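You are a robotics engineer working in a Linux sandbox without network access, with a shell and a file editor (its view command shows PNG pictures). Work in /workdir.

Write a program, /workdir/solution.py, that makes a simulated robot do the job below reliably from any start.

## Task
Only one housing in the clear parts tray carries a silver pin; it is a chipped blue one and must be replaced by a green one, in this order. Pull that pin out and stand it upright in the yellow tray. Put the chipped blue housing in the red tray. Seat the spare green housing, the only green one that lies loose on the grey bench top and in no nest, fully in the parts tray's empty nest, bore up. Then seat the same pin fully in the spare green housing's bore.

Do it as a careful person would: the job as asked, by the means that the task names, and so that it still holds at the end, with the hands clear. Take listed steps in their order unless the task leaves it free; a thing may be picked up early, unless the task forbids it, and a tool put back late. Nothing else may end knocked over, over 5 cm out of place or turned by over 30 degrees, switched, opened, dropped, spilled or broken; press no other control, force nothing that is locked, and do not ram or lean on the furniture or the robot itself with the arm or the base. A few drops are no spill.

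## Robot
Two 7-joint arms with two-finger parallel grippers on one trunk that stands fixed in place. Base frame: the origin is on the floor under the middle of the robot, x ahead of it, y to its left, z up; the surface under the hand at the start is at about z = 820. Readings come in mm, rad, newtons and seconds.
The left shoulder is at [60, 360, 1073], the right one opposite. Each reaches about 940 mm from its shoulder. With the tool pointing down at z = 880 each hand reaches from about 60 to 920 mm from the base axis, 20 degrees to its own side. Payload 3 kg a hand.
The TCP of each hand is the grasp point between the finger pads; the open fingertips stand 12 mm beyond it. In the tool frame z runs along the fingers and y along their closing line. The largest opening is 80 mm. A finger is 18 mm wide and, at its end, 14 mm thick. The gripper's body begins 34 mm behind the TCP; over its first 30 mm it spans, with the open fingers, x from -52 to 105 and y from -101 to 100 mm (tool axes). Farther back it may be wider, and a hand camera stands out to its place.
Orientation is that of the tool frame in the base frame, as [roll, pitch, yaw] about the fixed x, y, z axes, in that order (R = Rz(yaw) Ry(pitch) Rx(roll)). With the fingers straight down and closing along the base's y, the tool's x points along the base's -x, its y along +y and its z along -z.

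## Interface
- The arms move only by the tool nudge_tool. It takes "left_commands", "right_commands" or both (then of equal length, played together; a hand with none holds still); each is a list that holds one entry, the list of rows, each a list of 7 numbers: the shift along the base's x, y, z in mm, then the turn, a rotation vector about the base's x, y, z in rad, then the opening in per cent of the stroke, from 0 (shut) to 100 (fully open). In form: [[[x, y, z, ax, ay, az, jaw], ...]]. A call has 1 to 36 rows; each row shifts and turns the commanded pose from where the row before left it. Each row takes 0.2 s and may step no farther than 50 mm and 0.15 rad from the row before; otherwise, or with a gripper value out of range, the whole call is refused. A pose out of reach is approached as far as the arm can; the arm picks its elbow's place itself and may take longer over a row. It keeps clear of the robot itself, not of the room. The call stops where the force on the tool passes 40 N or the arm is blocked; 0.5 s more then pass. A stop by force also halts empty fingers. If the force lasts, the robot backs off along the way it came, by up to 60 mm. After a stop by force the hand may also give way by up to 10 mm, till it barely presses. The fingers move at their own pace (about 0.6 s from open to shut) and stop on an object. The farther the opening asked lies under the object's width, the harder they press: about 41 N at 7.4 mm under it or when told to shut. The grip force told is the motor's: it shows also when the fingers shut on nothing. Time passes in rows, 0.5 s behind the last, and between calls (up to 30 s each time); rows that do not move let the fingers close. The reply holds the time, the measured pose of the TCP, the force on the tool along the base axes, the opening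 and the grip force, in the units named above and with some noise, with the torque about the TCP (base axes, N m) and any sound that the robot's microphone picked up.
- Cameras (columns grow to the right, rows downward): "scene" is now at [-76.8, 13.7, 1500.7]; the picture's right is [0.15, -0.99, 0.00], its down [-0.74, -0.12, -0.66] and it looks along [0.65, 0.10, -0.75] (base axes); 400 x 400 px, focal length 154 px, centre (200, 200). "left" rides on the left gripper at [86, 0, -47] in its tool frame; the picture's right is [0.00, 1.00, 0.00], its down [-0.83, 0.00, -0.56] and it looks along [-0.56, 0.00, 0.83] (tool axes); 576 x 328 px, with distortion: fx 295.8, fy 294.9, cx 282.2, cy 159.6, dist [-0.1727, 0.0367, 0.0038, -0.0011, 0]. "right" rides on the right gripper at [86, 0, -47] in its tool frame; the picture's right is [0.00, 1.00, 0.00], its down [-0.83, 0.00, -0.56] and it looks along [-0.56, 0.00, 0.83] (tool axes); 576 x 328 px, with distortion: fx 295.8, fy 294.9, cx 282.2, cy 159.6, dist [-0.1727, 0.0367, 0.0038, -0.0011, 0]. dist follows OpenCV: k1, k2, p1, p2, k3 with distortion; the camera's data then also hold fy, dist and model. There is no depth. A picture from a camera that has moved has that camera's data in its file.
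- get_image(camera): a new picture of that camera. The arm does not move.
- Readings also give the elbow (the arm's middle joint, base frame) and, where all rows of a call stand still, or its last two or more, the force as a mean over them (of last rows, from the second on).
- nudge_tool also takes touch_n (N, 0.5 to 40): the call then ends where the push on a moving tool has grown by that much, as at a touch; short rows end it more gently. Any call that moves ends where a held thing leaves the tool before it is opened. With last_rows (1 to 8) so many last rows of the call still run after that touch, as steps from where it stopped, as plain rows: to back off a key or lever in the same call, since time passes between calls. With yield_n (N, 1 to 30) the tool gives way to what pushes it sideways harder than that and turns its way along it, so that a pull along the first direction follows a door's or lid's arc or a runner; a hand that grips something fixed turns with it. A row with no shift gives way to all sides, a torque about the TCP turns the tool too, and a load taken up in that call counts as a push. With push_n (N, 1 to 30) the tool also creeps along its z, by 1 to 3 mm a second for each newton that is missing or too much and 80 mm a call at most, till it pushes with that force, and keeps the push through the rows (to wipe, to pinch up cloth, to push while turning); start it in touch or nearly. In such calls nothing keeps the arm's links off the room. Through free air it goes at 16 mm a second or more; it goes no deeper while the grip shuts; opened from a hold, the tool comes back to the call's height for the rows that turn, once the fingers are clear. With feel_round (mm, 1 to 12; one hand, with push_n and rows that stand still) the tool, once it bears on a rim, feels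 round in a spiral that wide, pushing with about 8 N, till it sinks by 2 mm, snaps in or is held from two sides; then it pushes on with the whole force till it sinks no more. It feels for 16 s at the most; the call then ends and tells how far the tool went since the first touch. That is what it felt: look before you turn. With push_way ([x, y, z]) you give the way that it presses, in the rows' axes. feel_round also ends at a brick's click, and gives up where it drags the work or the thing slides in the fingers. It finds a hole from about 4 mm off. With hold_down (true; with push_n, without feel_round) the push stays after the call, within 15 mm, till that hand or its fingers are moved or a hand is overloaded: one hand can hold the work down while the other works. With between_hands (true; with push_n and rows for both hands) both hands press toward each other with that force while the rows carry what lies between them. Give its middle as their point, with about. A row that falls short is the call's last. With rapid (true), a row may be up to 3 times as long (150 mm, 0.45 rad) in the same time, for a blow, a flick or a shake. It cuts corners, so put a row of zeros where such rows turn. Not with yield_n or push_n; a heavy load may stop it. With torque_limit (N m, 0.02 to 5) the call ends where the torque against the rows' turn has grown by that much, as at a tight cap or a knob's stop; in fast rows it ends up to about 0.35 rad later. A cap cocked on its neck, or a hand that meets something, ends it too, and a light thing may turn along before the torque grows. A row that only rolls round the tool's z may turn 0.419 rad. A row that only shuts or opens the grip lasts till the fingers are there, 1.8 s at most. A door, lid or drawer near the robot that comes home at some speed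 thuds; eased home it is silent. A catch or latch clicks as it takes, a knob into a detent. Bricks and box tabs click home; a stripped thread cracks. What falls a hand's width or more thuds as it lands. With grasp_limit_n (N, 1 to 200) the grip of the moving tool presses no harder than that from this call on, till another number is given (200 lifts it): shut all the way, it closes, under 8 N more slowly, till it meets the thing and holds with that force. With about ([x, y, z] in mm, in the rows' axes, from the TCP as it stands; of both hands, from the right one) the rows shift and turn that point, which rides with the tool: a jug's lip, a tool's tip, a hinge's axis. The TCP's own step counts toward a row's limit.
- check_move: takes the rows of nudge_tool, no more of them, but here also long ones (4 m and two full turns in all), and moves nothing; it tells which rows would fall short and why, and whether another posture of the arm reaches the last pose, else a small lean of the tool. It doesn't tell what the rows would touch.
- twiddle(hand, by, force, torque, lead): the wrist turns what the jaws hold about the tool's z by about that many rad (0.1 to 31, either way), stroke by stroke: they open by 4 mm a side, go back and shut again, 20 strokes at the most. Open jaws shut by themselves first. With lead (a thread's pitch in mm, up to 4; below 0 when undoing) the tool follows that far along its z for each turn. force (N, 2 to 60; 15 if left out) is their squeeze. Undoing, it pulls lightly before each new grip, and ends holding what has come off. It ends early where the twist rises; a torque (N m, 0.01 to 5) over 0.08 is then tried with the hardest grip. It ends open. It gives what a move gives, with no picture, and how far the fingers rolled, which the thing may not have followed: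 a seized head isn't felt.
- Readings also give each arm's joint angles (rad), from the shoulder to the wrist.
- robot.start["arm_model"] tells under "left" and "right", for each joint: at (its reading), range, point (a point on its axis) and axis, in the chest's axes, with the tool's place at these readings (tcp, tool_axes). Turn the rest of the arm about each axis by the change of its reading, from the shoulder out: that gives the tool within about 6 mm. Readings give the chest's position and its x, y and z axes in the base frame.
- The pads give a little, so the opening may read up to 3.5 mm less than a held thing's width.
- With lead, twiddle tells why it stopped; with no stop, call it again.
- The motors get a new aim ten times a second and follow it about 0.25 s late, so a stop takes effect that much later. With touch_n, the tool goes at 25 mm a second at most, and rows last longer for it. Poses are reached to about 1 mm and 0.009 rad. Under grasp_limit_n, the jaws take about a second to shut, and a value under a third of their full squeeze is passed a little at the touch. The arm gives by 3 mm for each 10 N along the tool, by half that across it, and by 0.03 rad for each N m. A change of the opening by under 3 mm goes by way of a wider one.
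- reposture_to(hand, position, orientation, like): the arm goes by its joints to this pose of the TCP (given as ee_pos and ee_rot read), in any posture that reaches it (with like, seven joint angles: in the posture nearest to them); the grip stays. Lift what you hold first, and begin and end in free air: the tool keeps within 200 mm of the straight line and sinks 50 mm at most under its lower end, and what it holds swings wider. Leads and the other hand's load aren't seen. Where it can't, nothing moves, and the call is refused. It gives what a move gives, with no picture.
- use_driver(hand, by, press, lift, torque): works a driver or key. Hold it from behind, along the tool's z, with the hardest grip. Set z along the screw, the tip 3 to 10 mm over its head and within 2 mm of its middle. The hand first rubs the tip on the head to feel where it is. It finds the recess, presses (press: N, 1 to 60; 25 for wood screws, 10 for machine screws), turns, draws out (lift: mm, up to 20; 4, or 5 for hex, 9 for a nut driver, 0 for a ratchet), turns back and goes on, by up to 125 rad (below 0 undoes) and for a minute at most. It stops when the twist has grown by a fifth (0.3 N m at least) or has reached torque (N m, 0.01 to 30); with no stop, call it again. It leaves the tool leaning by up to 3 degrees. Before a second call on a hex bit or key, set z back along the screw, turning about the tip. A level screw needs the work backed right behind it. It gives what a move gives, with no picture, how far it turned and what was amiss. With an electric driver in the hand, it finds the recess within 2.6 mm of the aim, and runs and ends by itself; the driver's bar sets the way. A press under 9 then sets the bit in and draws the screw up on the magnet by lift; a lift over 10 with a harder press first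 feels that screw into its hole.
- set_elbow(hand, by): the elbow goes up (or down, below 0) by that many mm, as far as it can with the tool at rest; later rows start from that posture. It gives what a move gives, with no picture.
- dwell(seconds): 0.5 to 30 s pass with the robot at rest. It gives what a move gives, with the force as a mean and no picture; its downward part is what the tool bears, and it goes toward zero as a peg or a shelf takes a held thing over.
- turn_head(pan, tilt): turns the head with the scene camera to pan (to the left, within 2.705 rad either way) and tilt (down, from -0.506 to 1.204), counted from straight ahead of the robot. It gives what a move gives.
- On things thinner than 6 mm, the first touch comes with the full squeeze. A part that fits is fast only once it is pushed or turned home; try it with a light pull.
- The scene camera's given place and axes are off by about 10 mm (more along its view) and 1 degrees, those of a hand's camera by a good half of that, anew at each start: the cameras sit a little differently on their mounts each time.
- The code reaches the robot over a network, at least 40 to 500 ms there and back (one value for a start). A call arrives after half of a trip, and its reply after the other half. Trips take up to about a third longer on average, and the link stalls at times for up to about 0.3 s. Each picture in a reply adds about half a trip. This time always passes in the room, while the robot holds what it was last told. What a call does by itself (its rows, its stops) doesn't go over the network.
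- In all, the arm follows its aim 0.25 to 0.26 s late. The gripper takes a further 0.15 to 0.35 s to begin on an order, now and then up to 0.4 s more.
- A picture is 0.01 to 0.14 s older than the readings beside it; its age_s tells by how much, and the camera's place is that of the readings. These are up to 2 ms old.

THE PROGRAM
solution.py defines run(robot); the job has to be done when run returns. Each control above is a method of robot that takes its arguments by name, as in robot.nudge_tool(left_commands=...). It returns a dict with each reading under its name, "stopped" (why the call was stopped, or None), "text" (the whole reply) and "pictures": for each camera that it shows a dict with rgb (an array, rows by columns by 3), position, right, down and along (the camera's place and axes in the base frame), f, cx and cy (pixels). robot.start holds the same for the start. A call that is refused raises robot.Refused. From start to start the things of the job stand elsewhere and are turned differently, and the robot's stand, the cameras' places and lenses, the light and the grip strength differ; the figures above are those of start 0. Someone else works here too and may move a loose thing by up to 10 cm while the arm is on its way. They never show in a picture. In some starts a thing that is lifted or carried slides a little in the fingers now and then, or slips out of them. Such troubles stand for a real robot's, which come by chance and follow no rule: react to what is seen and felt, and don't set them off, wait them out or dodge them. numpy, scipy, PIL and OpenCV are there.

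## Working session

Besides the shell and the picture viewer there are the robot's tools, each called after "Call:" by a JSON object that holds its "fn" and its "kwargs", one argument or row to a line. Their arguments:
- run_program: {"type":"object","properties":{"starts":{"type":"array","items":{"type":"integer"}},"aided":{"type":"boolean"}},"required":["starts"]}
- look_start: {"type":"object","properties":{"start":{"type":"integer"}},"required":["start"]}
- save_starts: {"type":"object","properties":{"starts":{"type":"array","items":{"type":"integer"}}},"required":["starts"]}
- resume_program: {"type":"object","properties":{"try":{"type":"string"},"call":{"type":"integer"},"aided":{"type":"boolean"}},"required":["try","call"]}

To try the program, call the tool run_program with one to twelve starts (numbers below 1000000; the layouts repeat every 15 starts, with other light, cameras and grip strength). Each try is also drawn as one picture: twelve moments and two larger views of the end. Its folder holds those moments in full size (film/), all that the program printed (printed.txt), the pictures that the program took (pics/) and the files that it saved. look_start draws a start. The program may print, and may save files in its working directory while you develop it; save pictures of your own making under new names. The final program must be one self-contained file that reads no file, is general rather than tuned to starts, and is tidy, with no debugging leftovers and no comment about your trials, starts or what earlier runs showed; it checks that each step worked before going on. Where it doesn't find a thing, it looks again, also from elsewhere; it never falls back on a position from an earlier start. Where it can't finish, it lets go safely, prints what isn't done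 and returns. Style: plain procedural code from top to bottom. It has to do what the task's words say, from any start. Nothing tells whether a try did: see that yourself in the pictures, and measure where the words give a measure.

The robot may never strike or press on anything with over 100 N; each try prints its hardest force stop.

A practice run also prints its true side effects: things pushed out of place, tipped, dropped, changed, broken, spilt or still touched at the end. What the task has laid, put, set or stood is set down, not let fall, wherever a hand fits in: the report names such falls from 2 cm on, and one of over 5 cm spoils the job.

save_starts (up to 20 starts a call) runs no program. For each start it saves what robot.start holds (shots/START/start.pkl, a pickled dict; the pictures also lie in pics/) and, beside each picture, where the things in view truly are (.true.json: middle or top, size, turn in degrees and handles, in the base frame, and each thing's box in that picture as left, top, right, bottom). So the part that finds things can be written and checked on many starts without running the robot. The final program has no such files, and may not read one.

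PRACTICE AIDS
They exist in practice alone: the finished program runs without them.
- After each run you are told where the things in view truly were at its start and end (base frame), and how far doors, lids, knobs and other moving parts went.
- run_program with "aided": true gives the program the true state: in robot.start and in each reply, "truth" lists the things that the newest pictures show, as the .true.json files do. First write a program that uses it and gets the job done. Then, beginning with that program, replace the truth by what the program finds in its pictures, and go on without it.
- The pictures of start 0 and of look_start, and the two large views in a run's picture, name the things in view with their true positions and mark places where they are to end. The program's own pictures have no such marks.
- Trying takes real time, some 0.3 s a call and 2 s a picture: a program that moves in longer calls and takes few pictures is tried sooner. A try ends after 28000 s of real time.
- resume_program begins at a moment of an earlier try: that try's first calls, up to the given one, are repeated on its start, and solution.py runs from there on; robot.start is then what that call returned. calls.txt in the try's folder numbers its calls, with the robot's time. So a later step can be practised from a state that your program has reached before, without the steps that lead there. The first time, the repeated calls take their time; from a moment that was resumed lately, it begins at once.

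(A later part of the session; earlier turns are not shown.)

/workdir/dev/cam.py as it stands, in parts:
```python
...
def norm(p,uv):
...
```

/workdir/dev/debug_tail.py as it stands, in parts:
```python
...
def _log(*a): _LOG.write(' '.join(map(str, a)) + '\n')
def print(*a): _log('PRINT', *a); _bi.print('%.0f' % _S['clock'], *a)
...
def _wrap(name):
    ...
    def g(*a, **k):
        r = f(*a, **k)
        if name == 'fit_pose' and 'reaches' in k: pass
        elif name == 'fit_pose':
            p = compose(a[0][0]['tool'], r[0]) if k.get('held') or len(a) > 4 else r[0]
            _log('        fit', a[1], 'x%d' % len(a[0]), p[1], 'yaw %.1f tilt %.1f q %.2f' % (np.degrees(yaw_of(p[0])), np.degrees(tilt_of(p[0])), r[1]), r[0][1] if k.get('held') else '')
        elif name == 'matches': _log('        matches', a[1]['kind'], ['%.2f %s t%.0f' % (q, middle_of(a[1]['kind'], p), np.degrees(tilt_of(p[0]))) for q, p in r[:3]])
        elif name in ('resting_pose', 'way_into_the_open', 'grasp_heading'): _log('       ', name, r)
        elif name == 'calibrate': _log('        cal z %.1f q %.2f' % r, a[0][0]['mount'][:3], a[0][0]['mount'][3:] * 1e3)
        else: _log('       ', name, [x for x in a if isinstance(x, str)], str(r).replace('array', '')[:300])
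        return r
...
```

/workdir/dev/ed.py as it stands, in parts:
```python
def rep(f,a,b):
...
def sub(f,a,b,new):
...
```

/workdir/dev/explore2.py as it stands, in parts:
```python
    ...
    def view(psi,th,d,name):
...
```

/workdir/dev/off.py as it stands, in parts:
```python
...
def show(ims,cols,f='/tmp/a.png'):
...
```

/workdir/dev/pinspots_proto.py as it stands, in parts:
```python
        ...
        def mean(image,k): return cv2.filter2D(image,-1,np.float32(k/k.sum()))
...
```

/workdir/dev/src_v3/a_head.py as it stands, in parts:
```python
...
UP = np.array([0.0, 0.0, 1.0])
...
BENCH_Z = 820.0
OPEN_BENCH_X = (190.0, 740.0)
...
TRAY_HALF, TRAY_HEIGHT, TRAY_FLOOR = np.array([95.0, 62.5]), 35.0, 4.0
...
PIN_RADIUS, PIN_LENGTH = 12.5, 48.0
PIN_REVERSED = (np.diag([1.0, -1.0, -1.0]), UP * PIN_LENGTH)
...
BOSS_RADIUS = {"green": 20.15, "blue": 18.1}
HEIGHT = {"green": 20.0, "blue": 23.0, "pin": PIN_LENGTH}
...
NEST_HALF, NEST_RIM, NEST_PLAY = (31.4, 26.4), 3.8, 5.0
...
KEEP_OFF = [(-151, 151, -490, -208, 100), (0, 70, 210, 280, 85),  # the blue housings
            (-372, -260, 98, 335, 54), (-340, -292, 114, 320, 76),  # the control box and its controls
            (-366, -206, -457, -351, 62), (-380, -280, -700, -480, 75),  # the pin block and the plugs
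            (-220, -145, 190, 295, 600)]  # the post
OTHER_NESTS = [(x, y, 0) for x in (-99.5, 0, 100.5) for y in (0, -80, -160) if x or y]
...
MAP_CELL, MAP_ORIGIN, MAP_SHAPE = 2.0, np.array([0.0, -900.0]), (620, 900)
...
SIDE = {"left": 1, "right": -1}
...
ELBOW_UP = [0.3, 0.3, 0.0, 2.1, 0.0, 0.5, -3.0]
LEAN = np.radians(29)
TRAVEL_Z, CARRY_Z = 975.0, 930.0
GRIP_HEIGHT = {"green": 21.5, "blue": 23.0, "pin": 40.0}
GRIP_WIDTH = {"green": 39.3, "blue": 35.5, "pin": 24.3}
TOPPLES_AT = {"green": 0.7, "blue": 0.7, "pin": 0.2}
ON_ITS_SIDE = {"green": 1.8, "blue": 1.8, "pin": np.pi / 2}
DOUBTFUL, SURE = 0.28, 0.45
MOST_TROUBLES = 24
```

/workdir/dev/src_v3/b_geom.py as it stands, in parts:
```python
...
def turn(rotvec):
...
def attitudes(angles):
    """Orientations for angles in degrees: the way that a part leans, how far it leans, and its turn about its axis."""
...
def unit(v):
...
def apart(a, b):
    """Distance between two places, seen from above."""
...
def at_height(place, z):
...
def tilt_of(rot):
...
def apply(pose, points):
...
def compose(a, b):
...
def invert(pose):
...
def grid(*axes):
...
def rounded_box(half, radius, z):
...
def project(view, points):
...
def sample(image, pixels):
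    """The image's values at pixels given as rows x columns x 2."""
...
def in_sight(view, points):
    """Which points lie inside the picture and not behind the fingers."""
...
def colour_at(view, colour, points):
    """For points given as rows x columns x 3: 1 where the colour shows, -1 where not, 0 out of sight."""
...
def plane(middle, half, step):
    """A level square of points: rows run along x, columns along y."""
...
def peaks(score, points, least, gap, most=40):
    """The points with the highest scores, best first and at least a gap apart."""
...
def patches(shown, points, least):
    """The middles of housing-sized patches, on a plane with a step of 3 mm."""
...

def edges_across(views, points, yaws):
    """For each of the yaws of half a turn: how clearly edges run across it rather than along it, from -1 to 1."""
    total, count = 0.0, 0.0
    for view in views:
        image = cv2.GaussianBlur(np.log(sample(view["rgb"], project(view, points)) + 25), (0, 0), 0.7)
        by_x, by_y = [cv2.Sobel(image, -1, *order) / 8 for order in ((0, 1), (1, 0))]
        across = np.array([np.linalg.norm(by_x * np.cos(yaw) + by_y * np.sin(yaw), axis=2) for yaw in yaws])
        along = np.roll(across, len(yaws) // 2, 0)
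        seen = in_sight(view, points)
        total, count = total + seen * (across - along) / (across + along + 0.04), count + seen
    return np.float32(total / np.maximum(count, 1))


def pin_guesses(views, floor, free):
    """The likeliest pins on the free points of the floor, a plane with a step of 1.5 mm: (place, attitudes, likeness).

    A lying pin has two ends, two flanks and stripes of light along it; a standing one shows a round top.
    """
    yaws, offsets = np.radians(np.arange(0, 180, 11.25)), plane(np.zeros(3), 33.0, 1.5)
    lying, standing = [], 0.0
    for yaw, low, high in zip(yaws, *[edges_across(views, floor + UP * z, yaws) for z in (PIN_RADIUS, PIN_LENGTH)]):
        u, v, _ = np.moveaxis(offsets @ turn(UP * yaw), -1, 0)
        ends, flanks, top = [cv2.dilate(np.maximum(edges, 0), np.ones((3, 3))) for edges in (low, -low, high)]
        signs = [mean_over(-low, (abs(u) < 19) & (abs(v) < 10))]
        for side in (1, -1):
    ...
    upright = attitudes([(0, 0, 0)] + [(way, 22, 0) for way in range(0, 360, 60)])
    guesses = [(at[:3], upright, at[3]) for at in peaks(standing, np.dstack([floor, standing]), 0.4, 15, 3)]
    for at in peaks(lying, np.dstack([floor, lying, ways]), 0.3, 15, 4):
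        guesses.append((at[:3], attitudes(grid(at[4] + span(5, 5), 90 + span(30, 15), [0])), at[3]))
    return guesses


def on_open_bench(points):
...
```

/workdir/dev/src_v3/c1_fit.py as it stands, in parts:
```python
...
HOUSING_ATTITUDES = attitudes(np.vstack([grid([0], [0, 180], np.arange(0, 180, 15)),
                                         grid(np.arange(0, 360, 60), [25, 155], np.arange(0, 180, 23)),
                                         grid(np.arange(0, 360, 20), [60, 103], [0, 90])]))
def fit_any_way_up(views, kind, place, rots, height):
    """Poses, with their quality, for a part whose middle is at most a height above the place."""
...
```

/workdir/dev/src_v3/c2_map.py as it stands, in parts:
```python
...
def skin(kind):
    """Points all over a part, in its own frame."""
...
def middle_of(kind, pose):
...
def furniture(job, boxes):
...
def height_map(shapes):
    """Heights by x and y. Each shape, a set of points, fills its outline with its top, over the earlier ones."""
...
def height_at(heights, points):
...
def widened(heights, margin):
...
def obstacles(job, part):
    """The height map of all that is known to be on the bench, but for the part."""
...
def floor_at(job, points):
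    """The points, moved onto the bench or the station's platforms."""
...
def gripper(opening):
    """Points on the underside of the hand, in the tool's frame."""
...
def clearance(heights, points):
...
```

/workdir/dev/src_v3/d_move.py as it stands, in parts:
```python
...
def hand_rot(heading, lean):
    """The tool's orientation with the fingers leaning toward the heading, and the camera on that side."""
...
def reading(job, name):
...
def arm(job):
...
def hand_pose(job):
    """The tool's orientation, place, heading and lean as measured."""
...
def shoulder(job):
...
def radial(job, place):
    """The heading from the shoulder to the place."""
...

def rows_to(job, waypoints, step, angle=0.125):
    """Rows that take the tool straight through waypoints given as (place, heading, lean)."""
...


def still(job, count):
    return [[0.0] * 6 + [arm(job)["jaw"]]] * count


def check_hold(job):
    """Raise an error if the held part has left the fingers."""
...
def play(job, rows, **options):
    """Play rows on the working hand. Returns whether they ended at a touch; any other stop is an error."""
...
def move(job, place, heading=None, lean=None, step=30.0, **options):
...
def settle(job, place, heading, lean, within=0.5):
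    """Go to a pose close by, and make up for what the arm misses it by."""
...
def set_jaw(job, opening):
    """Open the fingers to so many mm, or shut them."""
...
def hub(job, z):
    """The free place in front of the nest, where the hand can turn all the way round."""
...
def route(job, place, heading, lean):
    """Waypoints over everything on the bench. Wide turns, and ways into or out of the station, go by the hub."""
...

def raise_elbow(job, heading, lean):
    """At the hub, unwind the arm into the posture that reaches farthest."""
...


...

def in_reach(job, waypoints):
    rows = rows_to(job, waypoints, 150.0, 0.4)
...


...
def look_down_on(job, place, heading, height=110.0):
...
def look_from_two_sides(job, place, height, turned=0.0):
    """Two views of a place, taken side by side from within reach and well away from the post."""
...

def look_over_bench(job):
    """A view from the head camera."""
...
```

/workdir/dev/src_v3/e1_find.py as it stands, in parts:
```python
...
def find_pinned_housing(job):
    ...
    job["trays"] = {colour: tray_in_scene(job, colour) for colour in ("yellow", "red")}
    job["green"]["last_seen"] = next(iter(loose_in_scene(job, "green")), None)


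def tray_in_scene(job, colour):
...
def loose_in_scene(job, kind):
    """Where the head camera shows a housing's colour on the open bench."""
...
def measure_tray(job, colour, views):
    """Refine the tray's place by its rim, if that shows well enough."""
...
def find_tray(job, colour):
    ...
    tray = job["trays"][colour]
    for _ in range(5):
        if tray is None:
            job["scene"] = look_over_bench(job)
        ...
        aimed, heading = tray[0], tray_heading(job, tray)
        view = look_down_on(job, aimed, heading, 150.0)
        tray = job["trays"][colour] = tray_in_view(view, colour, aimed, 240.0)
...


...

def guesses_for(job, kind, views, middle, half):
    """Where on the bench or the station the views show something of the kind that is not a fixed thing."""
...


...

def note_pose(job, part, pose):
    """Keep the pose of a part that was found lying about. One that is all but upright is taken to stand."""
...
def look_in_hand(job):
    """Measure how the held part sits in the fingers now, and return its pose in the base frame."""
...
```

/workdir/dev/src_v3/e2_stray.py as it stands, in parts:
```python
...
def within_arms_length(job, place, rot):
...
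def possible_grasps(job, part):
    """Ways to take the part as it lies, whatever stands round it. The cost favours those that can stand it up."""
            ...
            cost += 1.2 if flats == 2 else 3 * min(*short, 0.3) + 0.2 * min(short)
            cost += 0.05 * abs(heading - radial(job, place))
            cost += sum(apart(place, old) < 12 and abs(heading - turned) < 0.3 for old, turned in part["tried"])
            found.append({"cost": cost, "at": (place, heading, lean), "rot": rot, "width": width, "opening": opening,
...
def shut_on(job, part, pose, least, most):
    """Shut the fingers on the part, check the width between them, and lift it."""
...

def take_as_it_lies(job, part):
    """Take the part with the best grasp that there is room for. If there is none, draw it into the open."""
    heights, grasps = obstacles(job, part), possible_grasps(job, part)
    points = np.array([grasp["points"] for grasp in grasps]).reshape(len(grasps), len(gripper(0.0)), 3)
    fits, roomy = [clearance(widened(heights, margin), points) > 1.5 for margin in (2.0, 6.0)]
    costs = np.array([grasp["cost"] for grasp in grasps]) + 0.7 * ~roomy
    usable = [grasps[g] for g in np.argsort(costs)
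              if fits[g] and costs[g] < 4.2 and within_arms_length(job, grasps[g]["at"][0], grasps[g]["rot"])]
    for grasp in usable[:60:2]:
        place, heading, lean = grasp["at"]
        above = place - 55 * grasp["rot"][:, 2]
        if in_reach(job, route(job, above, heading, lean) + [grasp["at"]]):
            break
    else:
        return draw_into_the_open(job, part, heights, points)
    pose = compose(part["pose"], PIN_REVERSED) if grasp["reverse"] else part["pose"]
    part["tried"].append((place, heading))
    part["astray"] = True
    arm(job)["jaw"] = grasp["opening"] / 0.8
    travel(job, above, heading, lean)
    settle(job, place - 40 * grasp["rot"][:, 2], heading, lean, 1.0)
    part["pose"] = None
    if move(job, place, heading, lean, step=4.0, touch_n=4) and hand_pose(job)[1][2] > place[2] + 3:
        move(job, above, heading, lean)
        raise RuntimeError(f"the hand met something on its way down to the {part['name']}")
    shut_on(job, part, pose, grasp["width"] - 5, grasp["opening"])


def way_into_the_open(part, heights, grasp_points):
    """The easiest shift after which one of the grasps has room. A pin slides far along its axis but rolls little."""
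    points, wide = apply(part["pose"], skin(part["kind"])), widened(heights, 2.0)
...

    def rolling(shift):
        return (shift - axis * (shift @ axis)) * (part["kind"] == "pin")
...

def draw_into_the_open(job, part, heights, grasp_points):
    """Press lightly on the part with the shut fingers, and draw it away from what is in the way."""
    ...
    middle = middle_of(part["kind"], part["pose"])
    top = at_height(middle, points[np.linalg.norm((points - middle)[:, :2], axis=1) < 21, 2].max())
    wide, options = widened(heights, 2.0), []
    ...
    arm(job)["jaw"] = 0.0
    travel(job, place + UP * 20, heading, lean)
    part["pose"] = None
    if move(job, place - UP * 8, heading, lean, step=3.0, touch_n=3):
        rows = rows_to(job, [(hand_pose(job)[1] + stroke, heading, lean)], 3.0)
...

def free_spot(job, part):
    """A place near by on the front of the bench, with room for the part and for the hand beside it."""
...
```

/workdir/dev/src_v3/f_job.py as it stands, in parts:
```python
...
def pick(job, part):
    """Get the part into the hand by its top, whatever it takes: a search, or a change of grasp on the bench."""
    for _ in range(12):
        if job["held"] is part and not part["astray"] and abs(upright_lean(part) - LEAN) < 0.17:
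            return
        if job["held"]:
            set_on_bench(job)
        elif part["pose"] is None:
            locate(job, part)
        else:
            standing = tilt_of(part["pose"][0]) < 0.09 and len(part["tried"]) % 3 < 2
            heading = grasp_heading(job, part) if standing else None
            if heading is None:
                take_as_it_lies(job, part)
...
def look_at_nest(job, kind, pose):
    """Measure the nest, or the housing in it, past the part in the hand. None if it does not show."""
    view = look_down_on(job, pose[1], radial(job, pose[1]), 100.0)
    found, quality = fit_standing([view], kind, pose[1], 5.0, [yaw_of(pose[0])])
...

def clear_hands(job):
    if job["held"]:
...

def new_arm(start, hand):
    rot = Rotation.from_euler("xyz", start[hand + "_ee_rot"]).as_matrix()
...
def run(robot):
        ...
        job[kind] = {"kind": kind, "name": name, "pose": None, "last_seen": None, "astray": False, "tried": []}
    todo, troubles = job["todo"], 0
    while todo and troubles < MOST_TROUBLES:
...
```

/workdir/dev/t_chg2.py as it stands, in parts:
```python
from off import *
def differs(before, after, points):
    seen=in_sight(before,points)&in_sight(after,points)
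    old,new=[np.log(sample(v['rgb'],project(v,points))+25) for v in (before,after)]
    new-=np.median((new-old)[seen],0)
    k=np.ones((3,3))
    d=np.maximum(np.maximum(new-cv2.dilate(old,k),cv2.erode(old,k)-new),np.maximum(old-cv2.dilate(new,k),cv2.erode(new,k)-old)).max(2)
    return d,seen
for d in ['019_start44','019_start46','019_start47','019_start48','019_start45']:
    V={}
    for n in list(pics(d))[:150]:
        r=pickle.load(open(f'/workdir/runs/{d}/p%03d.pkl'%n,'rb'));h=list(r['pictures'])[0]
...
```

```bash
cd /workdir/dev; PYTHONPATH=. python3 - <<'E'
from ed import *
rep('a_head.py','DOUBTFUL, SURE = 0.28, 0.45\nMOST_TROUBLES = 24\n','FAINT, DOUBTFUL, SURE = 0.1, 0.28, 0.45\nMOST_TROUBLES, MOST_ALIKE = 24, 5\n')

# ---- pictures
rep('b_geom.py','''def edges_across(views''','''def differs(before, after, points):
    """For two views from about one place: at which points they differ, and which points they both show."""
    seen = in_sight(before, points) & in_sight(after, points)
    old, new = [np.log(sample(view["rgb"], project(view, points)) + 25) for view in (before, after)]
    new -= np.median((new - old)[seen], 0)
    brighter, darker = [a - cv2.dilate(b, np.ones((3, 3))) for a, b in ((new, old), (old, new))]
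    return seen & (np.maximum(brighter, darker).max(2) > 0.13), seen


def edges_across(views''')
rep('b_geom.py','np.dstack([floor, standing]), 0.4, 15, 3)','np.dstack([floor, standing]), 0.3, 15, 3)')
rep('b_geom.py','np.dstack([floor, lying, ways]), 0.3, 15, 4)','np.dstack([floor, lying, ways]), 0.2, 15, 4)')

# ---- moving
sub('d_move.py','def rows_to(','def still(','''def in_steps(start, waypoints, step, angle=0.125):
    """Small steps on the straight lines through waypoints, all given as (place, heading, lean)."""
    steps = []
    for last, point in zip([start] + waypoints, waypoints):
        change = [new - old for new, old in zip(point, last)]
        count = int(max(np.linalg.norm(change[0]) / step, np.hypot(*change[1:]) / angle)) + 1
        steps += [[old + by * k / count for old, by in zip(last, change)] for k in range(1, count + 1)]
    return steps


def rows_to(job, waypoints, step, angle=0.125):
    """Rows that take the tool straight through the waypoints."""
    (rot, place, *attitude), rows = hand_pose(job), []
    for new_place, heading, lean in in_steps((place, *attitude), waypoints, step, angle):
        new_rot = hand_rot(heading, lean)
        rows.append([*new_place - place, *Rotation.from_matrix(new_rot @ rot.T).as_rotvec(), arm(job)["jaw"]])
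        rot, place = new_rot, new_place
    return np.array(rows).tolist()


''')
sub('d_move.py','def raise_elbow(','def in_reach(','''def kept_low(job, waypoints):
    """The same way with the held part low, where it cannot fall far, but clear of all that it passes."""
    part, start, end = job["held"], hand_pose(job)[1:], waypoints[-1]
    heights = np.maximum(widened(obstacles(job, part), 14.0), BENCH_Z + TRAY_HEIGHT)
    points = np.vstack([gripper(part["width"]), apply(part["grasp"], skin(part["kind"]))])
    level = [(at_height(place, start[0][2]), heading, lean) for place, heading, lean in waypoints]
    steps = [start] + in_steps(start, level, 22.0)
    least = [place[2] + 15 - clearance(heights, apply((hand_rot(*attitude), place), points))
             for place, *attitude in steps]
    least = np.minimum(least, CARRY_Z + GRIP_HEIGHT[part["kind"]])
    least[[0, -1]] = np.maximum(least[[0, -1]], [start[0][2], end[0][2]])
    ramp = 16.0 * np.arange(len(steps))
    levels = (least - np.abs(ramp[:, None] - ramp)).max(1)
    return [(at_height(place, z), *attitude) for (place, *attitude), z in zip(steps, levels)] + [end]


def follow(job, waypoints):
    rows = rows_to(job, kept_low(job, waypoints), 30.0, 0.13) if job["held"] else rows_to(job, waypoints, 45.0)
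    play(job, rows + still(job, 4))


def wound_up(job):
    return np.abs(reading(job, "joint angles")[:5:2]).max() > 1.8


def unwind(job, heading=0.0, lean=LEAN):
    """At the hub, take the arm into the posture that reaches farthest, with its elbow up."""
    for z in TRAVEL_Z + np.arange(0, 160, 20):
        follow(job, route(job, hub(job, z), heading, lean))
        job["reply"] = job["robot"].set_elbow(hand=job["hand"], by=300)
        try:
            job["reply"] = job["robot"].reposture_to(hand=job["hand"], position=reading(job, "ee_pos"),
                                                     orientation=reading(job, "ee_rot"), like=ELBOW_UP)
        except job["robot"].Refused:
            continue
        return check_hold(job)


def travel(job, place, heading, lean=LEAN):
    if apart(place, shoulder(job)) > 700 and wound_up(job):
        unwind(job, heading, lean)
    follow(job, route(job, place, heading, lean))


''')
rep('d_move.py','''def look_over_bench(job):''','''def survey(job):
    """Views from above that together show the station and the bench before it, taken from the same places each time."""
    (x, y, _), side = job["station"], SIDE[job["hand"]]
    places = [(x - 70, y), (x - 70, y - 120), (x - 280, y - 160), (x - 490, -170 * side), (x - 490, 60 * side), (x - 280, y)]
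    arm(job)["jaw"] = 100.0
    return [look_down_on(job, at_height(place, BENCH_Z), radial(job, job["station"]), 265.0) for place in places]


def look_over_bench(job):''')

# ---- finding
rep('e1_find.py','''    job["green"]["last_seen"] = next(iter(loose_in_scene(job, "green")), None)
''','''    job["green"]["last_seen"] = next(iter(loose_in_scene(job, "green")), None)
    job["survey"] = survey(job)
''')
rep('e1_find.py','''    for _ in range(5):
        if tray is None:''','''    for height in (105.0, 150.0, 150.0, 180.0, 150.0):
        if tray is None:''')
rep('e1_find.py','view = look_down_on(job, aimed, heading, 150.0)','view = look_down_on(job, aimed, heading, height)')
sub('e1_find.py','def guesses_for(','def note_pose(','''def guesses_for(job, kind, views, middle, reach):
    """Where within reach of the middle the views show something of the kind. A wide search leaves out fixed things."""
    floor = floor_at(job, plane(middle, reach + 36, 1.5 if kind == "pin" else 3.0))
    free = (np.abs(floor - middle)[..., :2] < reach).all(-1) & (floor[..., 0] > OPEN_BENCH_X[0])
    if reach > 30:
        half = {"green": NEST_HALF, "blue": None, "pin": (12.0, 12.0)}[kind]
        fixed = [job["nest"][1] + offset + rounded_box(half, 2.0, 0.0) for offset in OTHER_NESTS if half]
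        free &= height_at(widened(height_map(furniture(job, KEEP_OFF) + fixed), 6.0), floor) == BENCH_Z
    if kind == "pin":
        on_a_housing = [18.0] if reach < 100 and not on_open_bench(middle) else []
        return [guess for z in [0.0] + on_a_housing for guess in pin_guesses(views, floor + UP * z, free)]
    shown = np.mean([colour_at(view, kind, floor + UP * 12) > 0 for view in views], 0)
    return [(spot, HOUSING_ATTITUDES, 1.0) for spot in patches(shown * free, floor, 0.12)[:2]]


def matches(job, part, views, middle, reach):
    """Poses in which the part fits the views while it rests on something, with their scores, best first."""
    kind, found = part["kind"], []
    near, around = [widened(obstacles(job, part), margin) for margin in (6.0, 30.0)]
    for spot, rots, likeness in guesses_for(job, kind, views, middle, reach):
        doubt = 0.9 ** sum(apart(spot, place) < 30 for place, _ in part["tried"])
        fits = fit_any_way_up(views, kind, spot, rots, np.clip(height_at(around, spot) - spot[2], 0, 35) + 30)
        for pose, quality in sorted(fits, key=lambda each: -each[1]):
            points = apply(pose, skin(kind))
            if points[:, 2].min() > spot[2] - 7 and clearance(near, points) < 6:
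                found.append((quality * likeness * doubt, pose))
                break
    return sorted(found, key=lambda each: -each[0])


def look_closely(job, part, place, reach=60.0):
    """The score and pose of the part if it lies within reach of the place, else a score of 0.

    A weak match gets a second pair of views, from another side.
    """
    views = []
    for turned in (0.0, 0.8):
        views += look_from_two_sides(job, floor_at(job, place), 125.0, turned)
        for colour, tray in job["trays"].items():
            if tray and apart(place, tray[0]) < 150:
                measure_tray(job, colour, views)
        found = next(iter(matches(job, part, views, place, reach)), (0.0, None))
        if not FAINT / 2 < found[0] < SURE:
            break
    return found if found[0] > FAINT else (0.0, None)


def changes(job):
    """Places that look different since the first survey, and not because a housing stands there now."""
    points = floor_at(job, plane(job["station"] * (1, 0.5, 1) - (330, 0, 0), 540.0, 2.0)) + UP * PIN_RADIUS
    changed, seen = np.sum([differs(*pair, points) for pair in zip(job["survey"], survey(job))], 0)
    share = changed / np.maximum(seen, 1) * (points[..., 0] > OPEN_BENCH_X[0])
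    share = cv2.GaussianBlur(np.float32(share), (0, 0), 7.0)
    housings = [job[kind]["pose"][1] for kind in BOSS_RADIUS if job[kind]["pose"] is not None]
    return [spot for spot in peaks(share, points, 0.14, 55, 8) if all(apart(spot, other) > 32 for other in housings)]


def places_to_search(job, part):
    """First where the part was last, then where the head camera shows its colour, then all over the bench."""
    last = job["nest"][1] if part["last_seen"] is None else part["last_seen"]
    yield last
    if part["kind"] != "pin":
        job["scene"] = look_over_bench(job)
        yield from loose_in_scene(job, part["kind"])[:2]
    sweep = [(-70, -60), (-280, -20), (-280, -240), (-500, -20), (-500, 220), (-500, -260)]
    yield from sorted((job["nest"][1] + (x, y, 0) for x, y in sweep), key=lambda place: apart(place, last))


def leads(job, part):
    """Where a lost part may lie: the place, how far from it, and the weight of a match there.

    The pin has no colour, and much on the bench looks a little like it; so it is sought where something has changed.
    """
    kind = part["kind"]
    if kind == "pin":
        yield from ((spot, 24.0, 2.5) for spot in changes(job))
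        yield job["nest"][1], 60.0, 1.0
    for place in places_to_search(job, part):
        views = look_from_two_sides(job, floor_at(job, place), 200.0)
        for score, pose in matches(job, part, views, place, 225.0)[:3]:
            if score > DOUBTFUL:
                yield middle_of(kind, pose), 60.0, 0.7 if kind == "pin" else 1.0


def locate(job, part):
    """Search for a part that may lie any way up. A doubtful match counts only if no better one turns up."""
    best, checked = (DOUBTFUL, None), []
    for place, reach, weight in leads(job, part):
        if all(apart(place, other) > 25 for other in checked):
            checked.append(place)
            score, pose = look_closely(job, part, place, reach)
            best = max(best, (score * weight, pose), key=lambda each: each[0])
        if best[0] >= SURE:
            break
    if best[1] is None:
        raise RuntimeError(f"the {part['name']} was not found")
    note_pose(job, part, best[1])


''')

# ---- stray parts
rep('e2_stray.py','''            cost += 0.05 * abs(heading - radial(job, place))
''','''            # An upturned housing is first laid on the long edge of its flange, by a grasp that leans back.
            cost += 0.8 * (kind != "pin" and axis[2] < -0.7 and (flats != 0 or lean > -0.1))
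            cost += 0.05 * abs(heading - radial(job, place))
''')
sub('e2_stray.py','def take_as_it_lies(','def way_into_the_open(','''def take_as_it_lies(job, part):
    """Take the part with the best grasp that there is room for. If there is none, draw it into the open."""
    heights, grasps, pose = obstacles(job, part), possible_grasps(job, part), part["pose"]
    points = np.array([grasp["points"] for grasp in grasps]).reshape(len(grasps), len(gripper(0.0)), 3)
    tight, wide = widened(heights, 2.0), widened(heights, 6.0)
    fits = clearance(tight, points) > 1.5
    costs = np.array([grasp["cost"] for grasp in grasps]) + 0.7 * (clearance(wide, points) < 1.5)
    usable = [grasps[g] for g in np.argsort(costs)
              if fits[g] and costs[g] < 4.8 and within_arms_length(job, grasps[g]["at"][0], grasps[g]["rot"])]
    part.update(pose=None, astray=True)
    for grasp in usable[:60:2]:
        place, heading, lean = grasp["at"]
        above = place - 55 * grasp["rot"][:, 2]
        if in_reach(job, route(job, above, heading, lean) + [grasp["at"]]):
            break
    else:
        return draw_into_the_open(job, part, pose, heights, points)
    part["tried"].append((place, heading))
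    wider = [opening for opening in grasp["opening"] + np.array([6, 12, 18])
             if clearance(wide, apply((grasp["rot"], place), gripper(opening))) > 1.5]
    arm(job)["jaw"] = min(max([grasp["opening"]] + wider) / 0.8, 100.0)
    travel(job, above, heading, lean)
    settle(job, place - 40 * grasp["rot"][:, 2], heading, lean, 1.0)
    if move(job, place, heading, lean, step=4.0, touch_n=4) and hand_pose(job)[1][2] > place[2] + 3:
        move(job, above, heading, lean)
        raise RuntimeError(f"the hand met something on its way down to the {part['name']}")
    shut_on(job, part, compose(pose, PIN_REVERSED) if grasp["reverse"] else pose, grasp["width"] - 5, grasp["opening"])


''')
sub('e2_stray.py','def way_into_the_open(','    def rolling(','''def way_into_the_open(part, pose, heights, grasp_points):
    """The easiest shift after which one of the grasps has room. A pin slides far along its axis but rolls little."""
    points, wide = apply(pose, skin(part["kind"])), widened(heights, 2.0)
    axis = unit(pose[0][:, 2] * (1, 1, 0))

''')
sub('e2_stray.py','def draw_into_the_open(','    top = at_height(','''def draw_into_the_open(job, part, pose, heights, grasp_points):
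    """Press lightly on the part with the shut fingers, and draw it away from what is in the way."""
    stroke = way_into_the_open(part, pose, heights, grasp_points)
    points, middle = apply(pose, skin(part["kind"])), middle_of(part["kind"], pose)
''')
rep('e2_stray.py','''    travel(job, place + UP * 20, heading, lean)
    part["pose"] = None
''','''    travel(job, place + UP * 20, heading, lean)
''')
sub('e2_stray.py','def free_spot(',None,'''def resting_lean(job):
    """The lean that stands the held part up, or else lets it lie still, and how far it then reaches below the TCP."""
    kind, grasp = job["held"]["kind"], job["held"]["grasp"]
    points, hand, options = apply(grasp, skin(kind)), gripper(reading(job, "gripper_width")), []
    on_short_edge = kind != "pin" and abs(grasp[0][1, 0]) < 0.9
    for lean in np.arange(-0.45, 1.33, 0.02):
        rot = hand_rot(0.0, lean)
        tilt, depth = tilt_of(rot @ grasp[0]), -(points @ rot[2]).min()
        lying = min(abs(tilt - ON_ITS_SIDE[kind]) + on_short_edge, np.pi - tilt + 0.22)
        cost = (tilt - 1 if tilt < TOPPLES_AT[kind] else lying) + 0.05 * abs(lean)
        options.append((cost + max(0.0, 3 - depth - (hand @ rot[2]).min()) / 4, lean, depth))
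    return min(options)[1:]


def free_spots(job, lean, depth):
    """Spots on the front of the bench, best first, each with a heading at which the hand has room there."""
    part, side, here = job["held"], SIDE[job["hand"]], hand_pose(job)[1]
    heights, options = obstacles(job, part), []
    room = MAP_CELL * cv2.distanceTransform(np.uint8(heights == BENCH_Z), cv2.DIST_L2, 5)
    wide, hand, (x, y, _) = widened(heights, 20.0), gripper(80.0), job["station"]
    spots = grid(x + np.arange(-560, -439, 20), side * np.arange(-260, 161, 20), [BENCH_Z])
    for spot, turned in product(spots[spots[:, 1] < y + 230], (-0.3, 0.4, 1.0, 1.4, 1.9)):
        heading = radial(job, spot) + side * turned
        cost = 0.4 * max(abs(apart(spot, shoulder(job)) - 560) - 80, 0) + 0.1 * apart(spot, here)
        cost += 25 * abs(turned - np.clip(2 * lean, 0, 1.4)) - min(height_at(room, spot), 100)
        cost += 100 * any(apart(spot, place) < 120 for place, _ in part["tried"])
        if clearance(wide, apply((hand_rot(heading, lean), spot + UP * depth), hand)) > -4:
            options.append((cost, spot, heading))
    return [option[1:] for option in sorted(options, key=lambda option: option[0])]


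def go_over_free_spot(job):
    """Take the held part to a free spot where the arm can set it down. Returns the spot and the heading."""
    (lean, depth), refused = resting_lean(job), []
    for spot, heading in free_spots(job, lean, depth):
        if len(refused) < 25 and all(apart(spot, old) > 70 or abs(heading - way) > 0.3 for old, way in refused):
            waypoints = route(job, spot + UP * 85, hand_pose(job)[2], 0.0) + [(spot + UP * 85, heading, 0.0)]
            if in_reach(job, waypoints + [(spot + UP * (depth + above), heading, lean) for above in (50, -5)]):
                follow(job, waypoints)
                return spot, heading
            refused.append((spot, heading))
    unwind(job)
    raise RuntimeError("the arm reaches no free spot on the bench")


def set_on_bench(job):
    """Set the held part down on a free spot, upright if the grasp allows, else so that the next grasp does."""
    part = job["held"]
    spot, heading = go_over_free_spot(job)
    for above in (50, 42):
        look_in_hand(job)
        lean, depth = resting_lean(job)
        move(job, spot + UP * (depth + above), heading, lean, step=20.0)
    touched = move(job, spot + UP * (depth - 15), heading, lean, step=3.0, touch_n=3)
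    if not touched or hand_pose(job)[1][2] > spot[2] + depth + 6 + 8 * len(part["tried"]):
        part["tried"].append((spot, heading))
        move(job, spot + UP * (depth + 70), heading, lean, step=12.0)
        raise RuntimeError(f"the {part['name']} did not come down onto the bench")
    job["held"], part["last_seen"], part["tried"] = None, spot, []
    set_jaw(job, reading(job, "gripper_width") + 22)
    move(job, hand_pose(job)[1] + UP * 70, heading, lean, step=12.0)
    note_pose(job, part, look_closely(job, part, spot)[1])
''')

# ---- the job
rep('f_job.py','''        if job["held"]:
            set_on_bench(job)
        elif part["pose"] is None:
            locate(job, part)
''','''        if job["held"]:
            set_on_bench(job)
            continue
        if wound_up(job):
            unwind(job)
        if part["pose"] is None:
            locate(job, part)
''')
rep('f_job.py','for _ in range(12):','for _ in range(16):')
rep('f_job.py','radial(job, pose[1]), 100.0)','radial(job, pose[1]), 90.0)')
sub('f_job.py','def clear_hands(','def new_arm(','''def set_held_part_aside(job):
    if job["held"]:
        set_on_bench(job)


def lower_held_part_here(job):
    if job["held"]:
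        move(job, at_height(hand_pose(job)[1], BENCH_Z), step=5.0, touch_n=3)
        job["held"] = None
        set_jaw(job, reading(job, "gripper_width") + 16)


def attempt(job, words, step):
    """Carry out a step. Returns what went wrong, if anything did."""
    try:
        return step(job)
    except (RuntimeError, job["robot"].Refused) as trouble:
        print(f"{words}: {trouble}")
        return str(trouble)


''')
sub('f_job.py','    todo, troubles = job["todo"], 0',None,'''    todo, troubles = job["todo"], []
    while todo and len(troubles) < MOST_TROUBLES and max(map(troubles.count, troubles), default=0) < MOST_ALIKE:
        trouble = attempt(job, *todo[0])
        if trouble:
            troubles.append(trouble)
        else:
            todo.pop(0)
    for step in (set_held_part_aside, lower_held_part_here, park, park):
        attempt(job, "clearing the hands", step)
    print("Not done: " + "; ".join(words for words, _ in todo) if todo else "The job is done.")
''')
E
sed -i "s/'resting_pose'/'resting_lean', 'changes'/g" debug_tail.py; ./build.sh; cat t_plan.py; awk 'length>120' src/*.py
```

```text
1570 /workdir/solution.py
exec(open('t_drop.py').read().split("if __name__")[0])
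def plan(job,part,label):
    t0=time.time();heights, grasps = obstacles(job, part), possible_grasps(job, part)
    points = np.array([g["points"] for g in grasps])
    fits, roomy = [clearance(widened(heights, m), points) > 1.5 for m in (2.0, 6.0)]
    costs = np.array([g["cost"] for g in grasps]) + 0.7 * ~roomy
    us=[g for g in np.argsort(costs) if fits[g] and costs[g]<4.2 and within_arms_length(job, grasps[g]["at"][0], grasps[g]["rot"])]
    o='%s n%d fit%d use%d'%(label,len(grasps),fits.sum(),len(us))
    if us:
        g=grasps[us[0]];pl,h,l=g['at'];pose=compose(part["pose"], PIN_REVERSED) if g["reverse"] else part["pose"]
        part['grasp']=compose(invert((g['rot'],pl)),pose);job["held"]=part;globals()["hand_pose"]=lambda j:(g["rot"],pl,h,l);job["reply"]={job["hand"]+"_gripper_width":g["width"]}
        spot=free_spot(job,part);p2,h2,l2=resting_pose(job,spot)
        o+=' c%.1f h%.0f l%.0f w%.0f/%.0f at%s -> %s h%.0f l%.0f tilt%.0f'%(costs[us[0]],np.degrees(h-radial(job,pl)),np.degrees(l),g['width'],g['opening'],apply(invert(pose),pl).round(),p2.round(),np.degrees(h2-radial(job,spot)),np.degrees(l2),np.degrees(tilt_of(hand_rot(h2,l2)@part['grasp'][0])))
    else:
        try:o+=' drag %s'%way_into_the_open(part,heights,points)
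        except RuntimeError as e:o+=' '+str(e)
    print(o,'%.1fs'%(time.time()-t0))
def J(Ny):
    N=np.array([871.,Ny,887]);job={'nest':(turn(-UP*np.pi/2),N),'hand':'left' if Ny>-20 else 'right','trays':{'yellow':(N+(-281,16,-63),0.),'red':(N+(-281,-264,-63),0.)}}
    for k in HEIGHT: job[k]={'kind':k,'pose':None,'last_seen':None,'name':k,'tried':[]}
    return job,N
for Ny,kind,off,ang in [(79,'pin',(-500,-100,832.5),(30,90,0)),(79,'pin',(-281,16,836.5),(30,90,0)),(79,'pin',(-281,16-46,836.5),(0,90,0)),(79,'pin',(-281+67,16-46,836.5),(0,90,0)),(79,'pin',(-281-79,16+35,836.5),(90,90,0)),(79,'pin',(-281-79,16,836.5),(90,90,0)),
  (79,'pin',(-55,-52,903),(-65,90,0)),(29,'pin',(-55,-52,903),(-65,90,0)),(79,'pin',(-55,-52,903),(45,90,0)),(-71,'pin',(-50,-40,903),(90,90,0)),(79,'pin',(-68,-42,904),(-15,88,0)),(79,'pin',(-59,70,893),(20,90,0)),(79,"pin",(-173,0,832.5),(90,90,0)),(79,"pin",(-173,-40,832.5),(90,90,0)),(79,"pin",(-173,110,832.5),(90,90,0)),(79,"pin",(-200,120,832.5),(90,90,0)),(79,"pin",(-281+59,16-38,836.5),(0,90,0)),(79,"pin",(-281+71,16-26,836.5),(90,90,0)),
  (79,'green',(-500,-100,842),(30,103,0)),(79,'green',(-500,-100,842),(-30,103,90)),(-71,'green',(-500,-100,830),(30,180,0)),(79,'green',(-281+62,16+35,834),(0,0,0)),(79,'blue',(-60,-25,910),(100,23,0)),(79,'blue',(-54,-64,903),(0,0,90)),(79,'blue',(-197,-82,866),(0,0,0))]:
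    job,N=J(Ny);rot=attitudes([ang])[0];c=N*(1,1,0)+off;part=job[kind];part['pose']=(rot,c-rot@UP*HEIGHT[kind]/2)
    plan(job,part,'%d %s %s %s'%(Ny,kind,off,ang[:2]))
    places = [(x - 70, y), (x - 70, y - 120), (x - 280, y - 160), (x - 490, -170 * side), (x - 490, 60 * side), (x - 280, y)]
```

```bash
cd /workdir/dev; PYTHONPATH=. python3 - <<'E'
from ed import *
rep('d_move.py','''    places = [(x - 70, y), (x - 70, y - 120), (x - 280, y - 160), (x - 490, -170 * side), (x - 490, 60 * side), (x - 280, y)]
''','''    places = [(x - 70, y), (x - 70, y - 120), (x - 280, y - 160),
              (x - 490, -170 * side), (x - 490, 60 * side), (x - 280, y)]
''')
sub('e1_find.py','    share = changed / np.maximum','def places_to_search(','''    share = changed / np.maximum(seen, 1) * (points[..., 0] > OPEN_BENCH_X[0])
    for pose in (job[kind]["pose"] for kind in BOSS_RADIUS):
        if pose is not None:
            share *= np.linalg.norm((points - pose[1])[..., :2], axis=2) > 38
    return peaks(cv2.GaussianBlur(np.float32(share), (0, 0), 7.0), points, 0.14, 55, 6)


''')
E
cat > h_drop.py <<'E'

# ---- dev harness: let go of the part somewhere on each main carry
_travel = travel
_DROPS = {}
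MOST_TROUBLES, MOST_ALIKE = 9, 3
def travel(job, place, heading, lean=LEAN):
    step = job['todo'][0][0] if job['todo'] else ''
    if not _DROPS:
        _DROPS['rng'] = np.random.default_rng(int(abs(job['robot'].start['left_ee_pos'][0] * 1000)))
    if job['held'] and not job['held']['astray'] and step not in _DROPS and job['held']['kind'] in _KINDS and apart(place, hand_pose(job)[1]) > 120:
        _DROPS[step] = 1
        rows = rows_to(job, kept_low(job, route(job, place, heading, lean)), 30.0, 0.13)
        path = np.cumsum(np.linalg.norm(np.array(rows)[:, :2], axis=1) + 3)
        k = int(np.searchsorted(path, _DROPS['rng'].uniform(0, path[-1])))
        rows = [list(r) for r in rows[:k + 2]] + still(job, 1)
        for r in rows[k:]: r[6] = (GRIP_WIDTH[job['held']['kind']] + 12) / 0.8
        _log('DROP', job['held']['kind'])
        for first in range(0, len(rows), 36):
            job['reply'] = job['robot'].nudge_tool(**{job['hand'] + '_commands': [rows[first:first + 36]]})
            arm(job)["heading"] += sum(row[5] for row in rows[first:first + 36]) / 2
            arm(job)["heading"] = hand_pose(job)[2]
        play(job, still(job, 4))
        raise RuntimeError('harness: did not drop')
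    return _travel(job, place, heading, lean)
_locate = locate
def locate(job, part):
    try: return _locate(job, part)
    except RuntimeError as e:
        if 'not found' in str(e): raise KeyError('harness: give up, ' + str(e))
        raise
_KINDS = ('pin',)
E
cat > t_plan.py <<'E'
from off import *
def plan(job,part,label):
    t0=time.time();heights, grasps = obstacles(job, part), possible_grasps(job, part)
    points = np.array([g["points"] for g in grasps])
    fits, roomy = [clearance(widened(heights, m), points) > 1.5 for m in (2.0, 6.0)]
    costs = np.array([g["cost"] for g in grasps]) + 0.7 * ~roomy
    us=[g for g in np.argsort(costs) if fits[g] and costs[g]<4.8 and within_arms_length(job, grasps[g]["at"][0], grasps[g]["rot"])]
    o='%s use%d'%(label,len(us))
    if us:
        g=grasps[us[0]];pl,h,l=g['at'];pose=compose(part["pose"], PIN_REVERSED) if g["reverse"] else part["pose"]
        part['grasp']=compose(invert((g['rot'],pl)),pose);job["held"]=part;part['width']=g['width'];globals()["hand_pose"]=lambda j:(g["rot"],pl,h,l);job["reply"]={job["hand"]+"_gripper_width":g["width"]}
        l2,depth=resting_lean(job);fs=free_spots(job,l2,depth);spot,h2=fs[0]
        kl=kept_low(job,route(job,spot+UP*85,h,0.)+[(spot+UP*85,h2,0.)])
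        o+=' c%.1f h%.0f l%.0f w%.0f at%s -> n%d %s h%.0f l%.0f tilt%.0f zmax %.0f'%(costs[us[0]],np.degrees(h-radial(job,pl)),np.degrees(l),g['width'],apply(invert(pose),pl).round(),len(fs),spot[:2].round(),np.degrees(h2-radial(job,spot)),np.degrees(l2),np.degrees(tilt_of(hand_rot(h2,l2)@part['grasp'][0])),max(k[0][2] for k in kl))
    else:
        try:o+=' drag %s'%way_into_the_open(part,part['pose'],heights,points)
        except RuntimeError as e:o+=' '+str(e)
    print(o,'%.1fs'%(time.time()-t0))
def J(Ny):
    N=np.array([871.,Ny,887]);job={'nest':(turn(-UP*np.pi/2),N),'station':N,'held':None,'hand':'left' if Ny>-20 else 'right','trays':{'yellow':(N+(-281,16,-63),0.),'red':(N+(-281,-264,-63),0.)}}
    for k in HEIGHT: job[k]={'kind':k,'pose':None,'last_seen':None,'name':k,'tried':[]}
    return job,N
if __name__=='__main__':
  for Ny,kind,off,ang in [(79,'pin',(-500,-100,832.5),(30,90,0)),(179,'pin',(-281,16,836.5),(30,90,0)),(79,'pin',(-281,16-46,836.5),(0,90,0)),(79,'pin',(-281+67,16-46,836.5),(0,90,0)),(-71,'pin',(-281-79,16,836.5),(90,90,0)),
  (79,'pin',(-55,-52,903),(-65,90,0)),(-71,'pin',(-50,-40,903),(90,90,0)),(79,'pin',(-59,70,893),(20,90,0)),(79,"pin",(-173,0,832.5),(90,90,0)),(79,"pin",(-173,110,832.5),(90,90,0)),(129,"pin",(-250,99,832.5),(90,90,0)),(129,"pin",(-120,166,892.5),(90,90,0)),
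  (79,'green',(-500,-100,842),(30,103,0)),(79,'green',(-500,-100,842),(-30,103,90)),(-71,'green',(-500,-100,830),(30,180,0)),(179,'green',(-281,-124,834),(30,180,0)),(179,'green',(-281,-124,834),(100,180,0)),(79,'green',(-281+62,16+35,834),(0,0,0)),(79,'blue',(-60,-25,910),(100,23,0))]:
    job,N=J(Ny);rot=attitudes([ang])[0];c=N*(1,1,0)+off;part=job[kind];part['pose']=(rot,c-rot@UP*HEIGHT[kind]/2)
    plan(job,part,'%d %s %s %s'%(Ny,kind,off,ang[:2]))
E
python3 t_plan.py; ./build.sh dev h_drop.py
```

```text
1603 /workdir/solution.pyTraceback (most recent call last):
  File "/workdir/dev/t_plan.py", line 28, in <module>
    plan(job,part,'%d %s %s %s'%(Ny,kind,off,ang[:2]))
    ~~~~^^^^^^^^^^^^^^^^^^^^^^^^^^^^^^^^^^^^^^^^^^^^^^
  File "/workdir/dev/t_plan.py", line 12, in plan
    l2,depth=resting_lean(job);fs=free_spots(job,l2,depth);spot,h2=fs[0]
                                  ~~~~~~~~~~^^^^^^^^^^^^^^
  File "<string>", line 170, in free_spots
  File "<string>", line 20, in hand_pose
  File "<string>", line 11, in reading
KeyError: 'left_ee_rot'
```

```bash
cd /workdir/dev; sed -i 's/globals()\["hand_pose"\]=/__import__("off").hand_pose=/' t_plan.py; python3 t_plan.py
```

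```text
79 pin (-500, -100, 832.5) (30, 90) use2616 c0.7 h81 l-26 w25 at[-5.  0. 34.] -> n683 [371. -20.] h80 l64 tilt2 zmax 905 2.4s
179 pin (-281, 16, 836.5) (30, 90) use472 c1.5 h-42 l0 w48 at[-2.  0. 24.] -> n619 [391.   0.] h-17 l-1 tilt90 zmax 905 1.8s
79 pin (-281, -30, 836.5) (0, 90) use2 c3.0 h119 l20 w48 at[-8. -3. 24.] -> n678 [391.   0.] h-17 l1 tilt89 zmax 905 1.9s
79 pin (-214, -30, 836.5) (0, 90) use0 drag [-60.   0.   0.] 4.6s
-71 pin (-360, 16, 836.5) (90, 90) use2 c2.9 h-32 l20 w48 at[-8.  3. 24.] -> n467 [391.   0.] h17 l1 tilt89 zmax 905 1.5s
79 pin (-55, -52, 903) (-65, 90) use278 c1.6 h140 l-20 w25 at[-5.  0. 43.] -> n687 [391.   0.] h80 l69 tilt2 zmax 939 1.5s
-71 pin (-50, -40, 903) (90, 90) use682 c1.4 h-107 l0 w25 at[-2.  0. 24.] -> n438 [391.   0.] h-23 l2 tilt88 zmax 936 1.2s
79 pin (-59, 70, 893) (20, 90) use328 c1.8 h124 l10 w48 at[-2.  3. 24.] -> n672 [391.   0.] h80 l53 tilt89 zmax 929 1.6s
79 pin (-173, 0, 832.5) (90, 90) use0 there is no room to take the pin 4.3s
79 pin (-173, 110, 832.5) (90, 90) use0 there is no room to take the pin 5.8s
129 pin (-250, 99, 832.5) (90, 90) use0 drag [ 18.   -27.17   0.  ] 3.0s
129 pin (-120, 166, 892.5) (90, 90) use54 c1.0 h275 l-20 w25 at[-5.  0. 43.] -> n688 [391.   0.] h80 l69 tilt2 zmax 970 1.7s
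79 green (-500, -100, 842) (30, 103) use508 c1.5 h78 l-10 w40 at[-2.  0. 20.] -> n683 [371. -20.] h80 l66 tilt27 zmax 905 0.4s
79 green (-500, -100, 842) (-30, 103) use507 c1.4 h19 l-10 w40 at[ 0.  2. 20.] -> n682 [371. -20.] h80 l64 tilt30 zmax 905 0.5s
-71 green (-500, -100, 830) (30, 180) use945 c1.7 h-90 l-26 w58 at[0. 0. 0.] -> n493 [391.   0.] h-80 l51 tilt103 zmax 905 0.9s
179 green (-281, -124, 834) (30, 180) use573 c1.6 h-30 l-10 w58 at[0. 0. 0.] -> n676 [391.   0.] h80 l60 tilt110 zmax 905 1.0s
179 green (-281, -124, 834) (100, 180) use479 c2.1 h40 l-10 w58 at[ 0.  0. -6.] -> n676 [391.   0.] h80 l61 tilt109 zmax 905 1.0s
79 green (-219, 51, 834) (0, 0) use0 drag [26.79 11.1   0.  ] 3.7s
79 blue (-60, -25, 910) (100, 23) use426 c0.4 h119 l-10 w36 at[-1.  0. 25.] -> n721 [391.   0.] h23 l13 tilt1 zmax 953 1.1s
```

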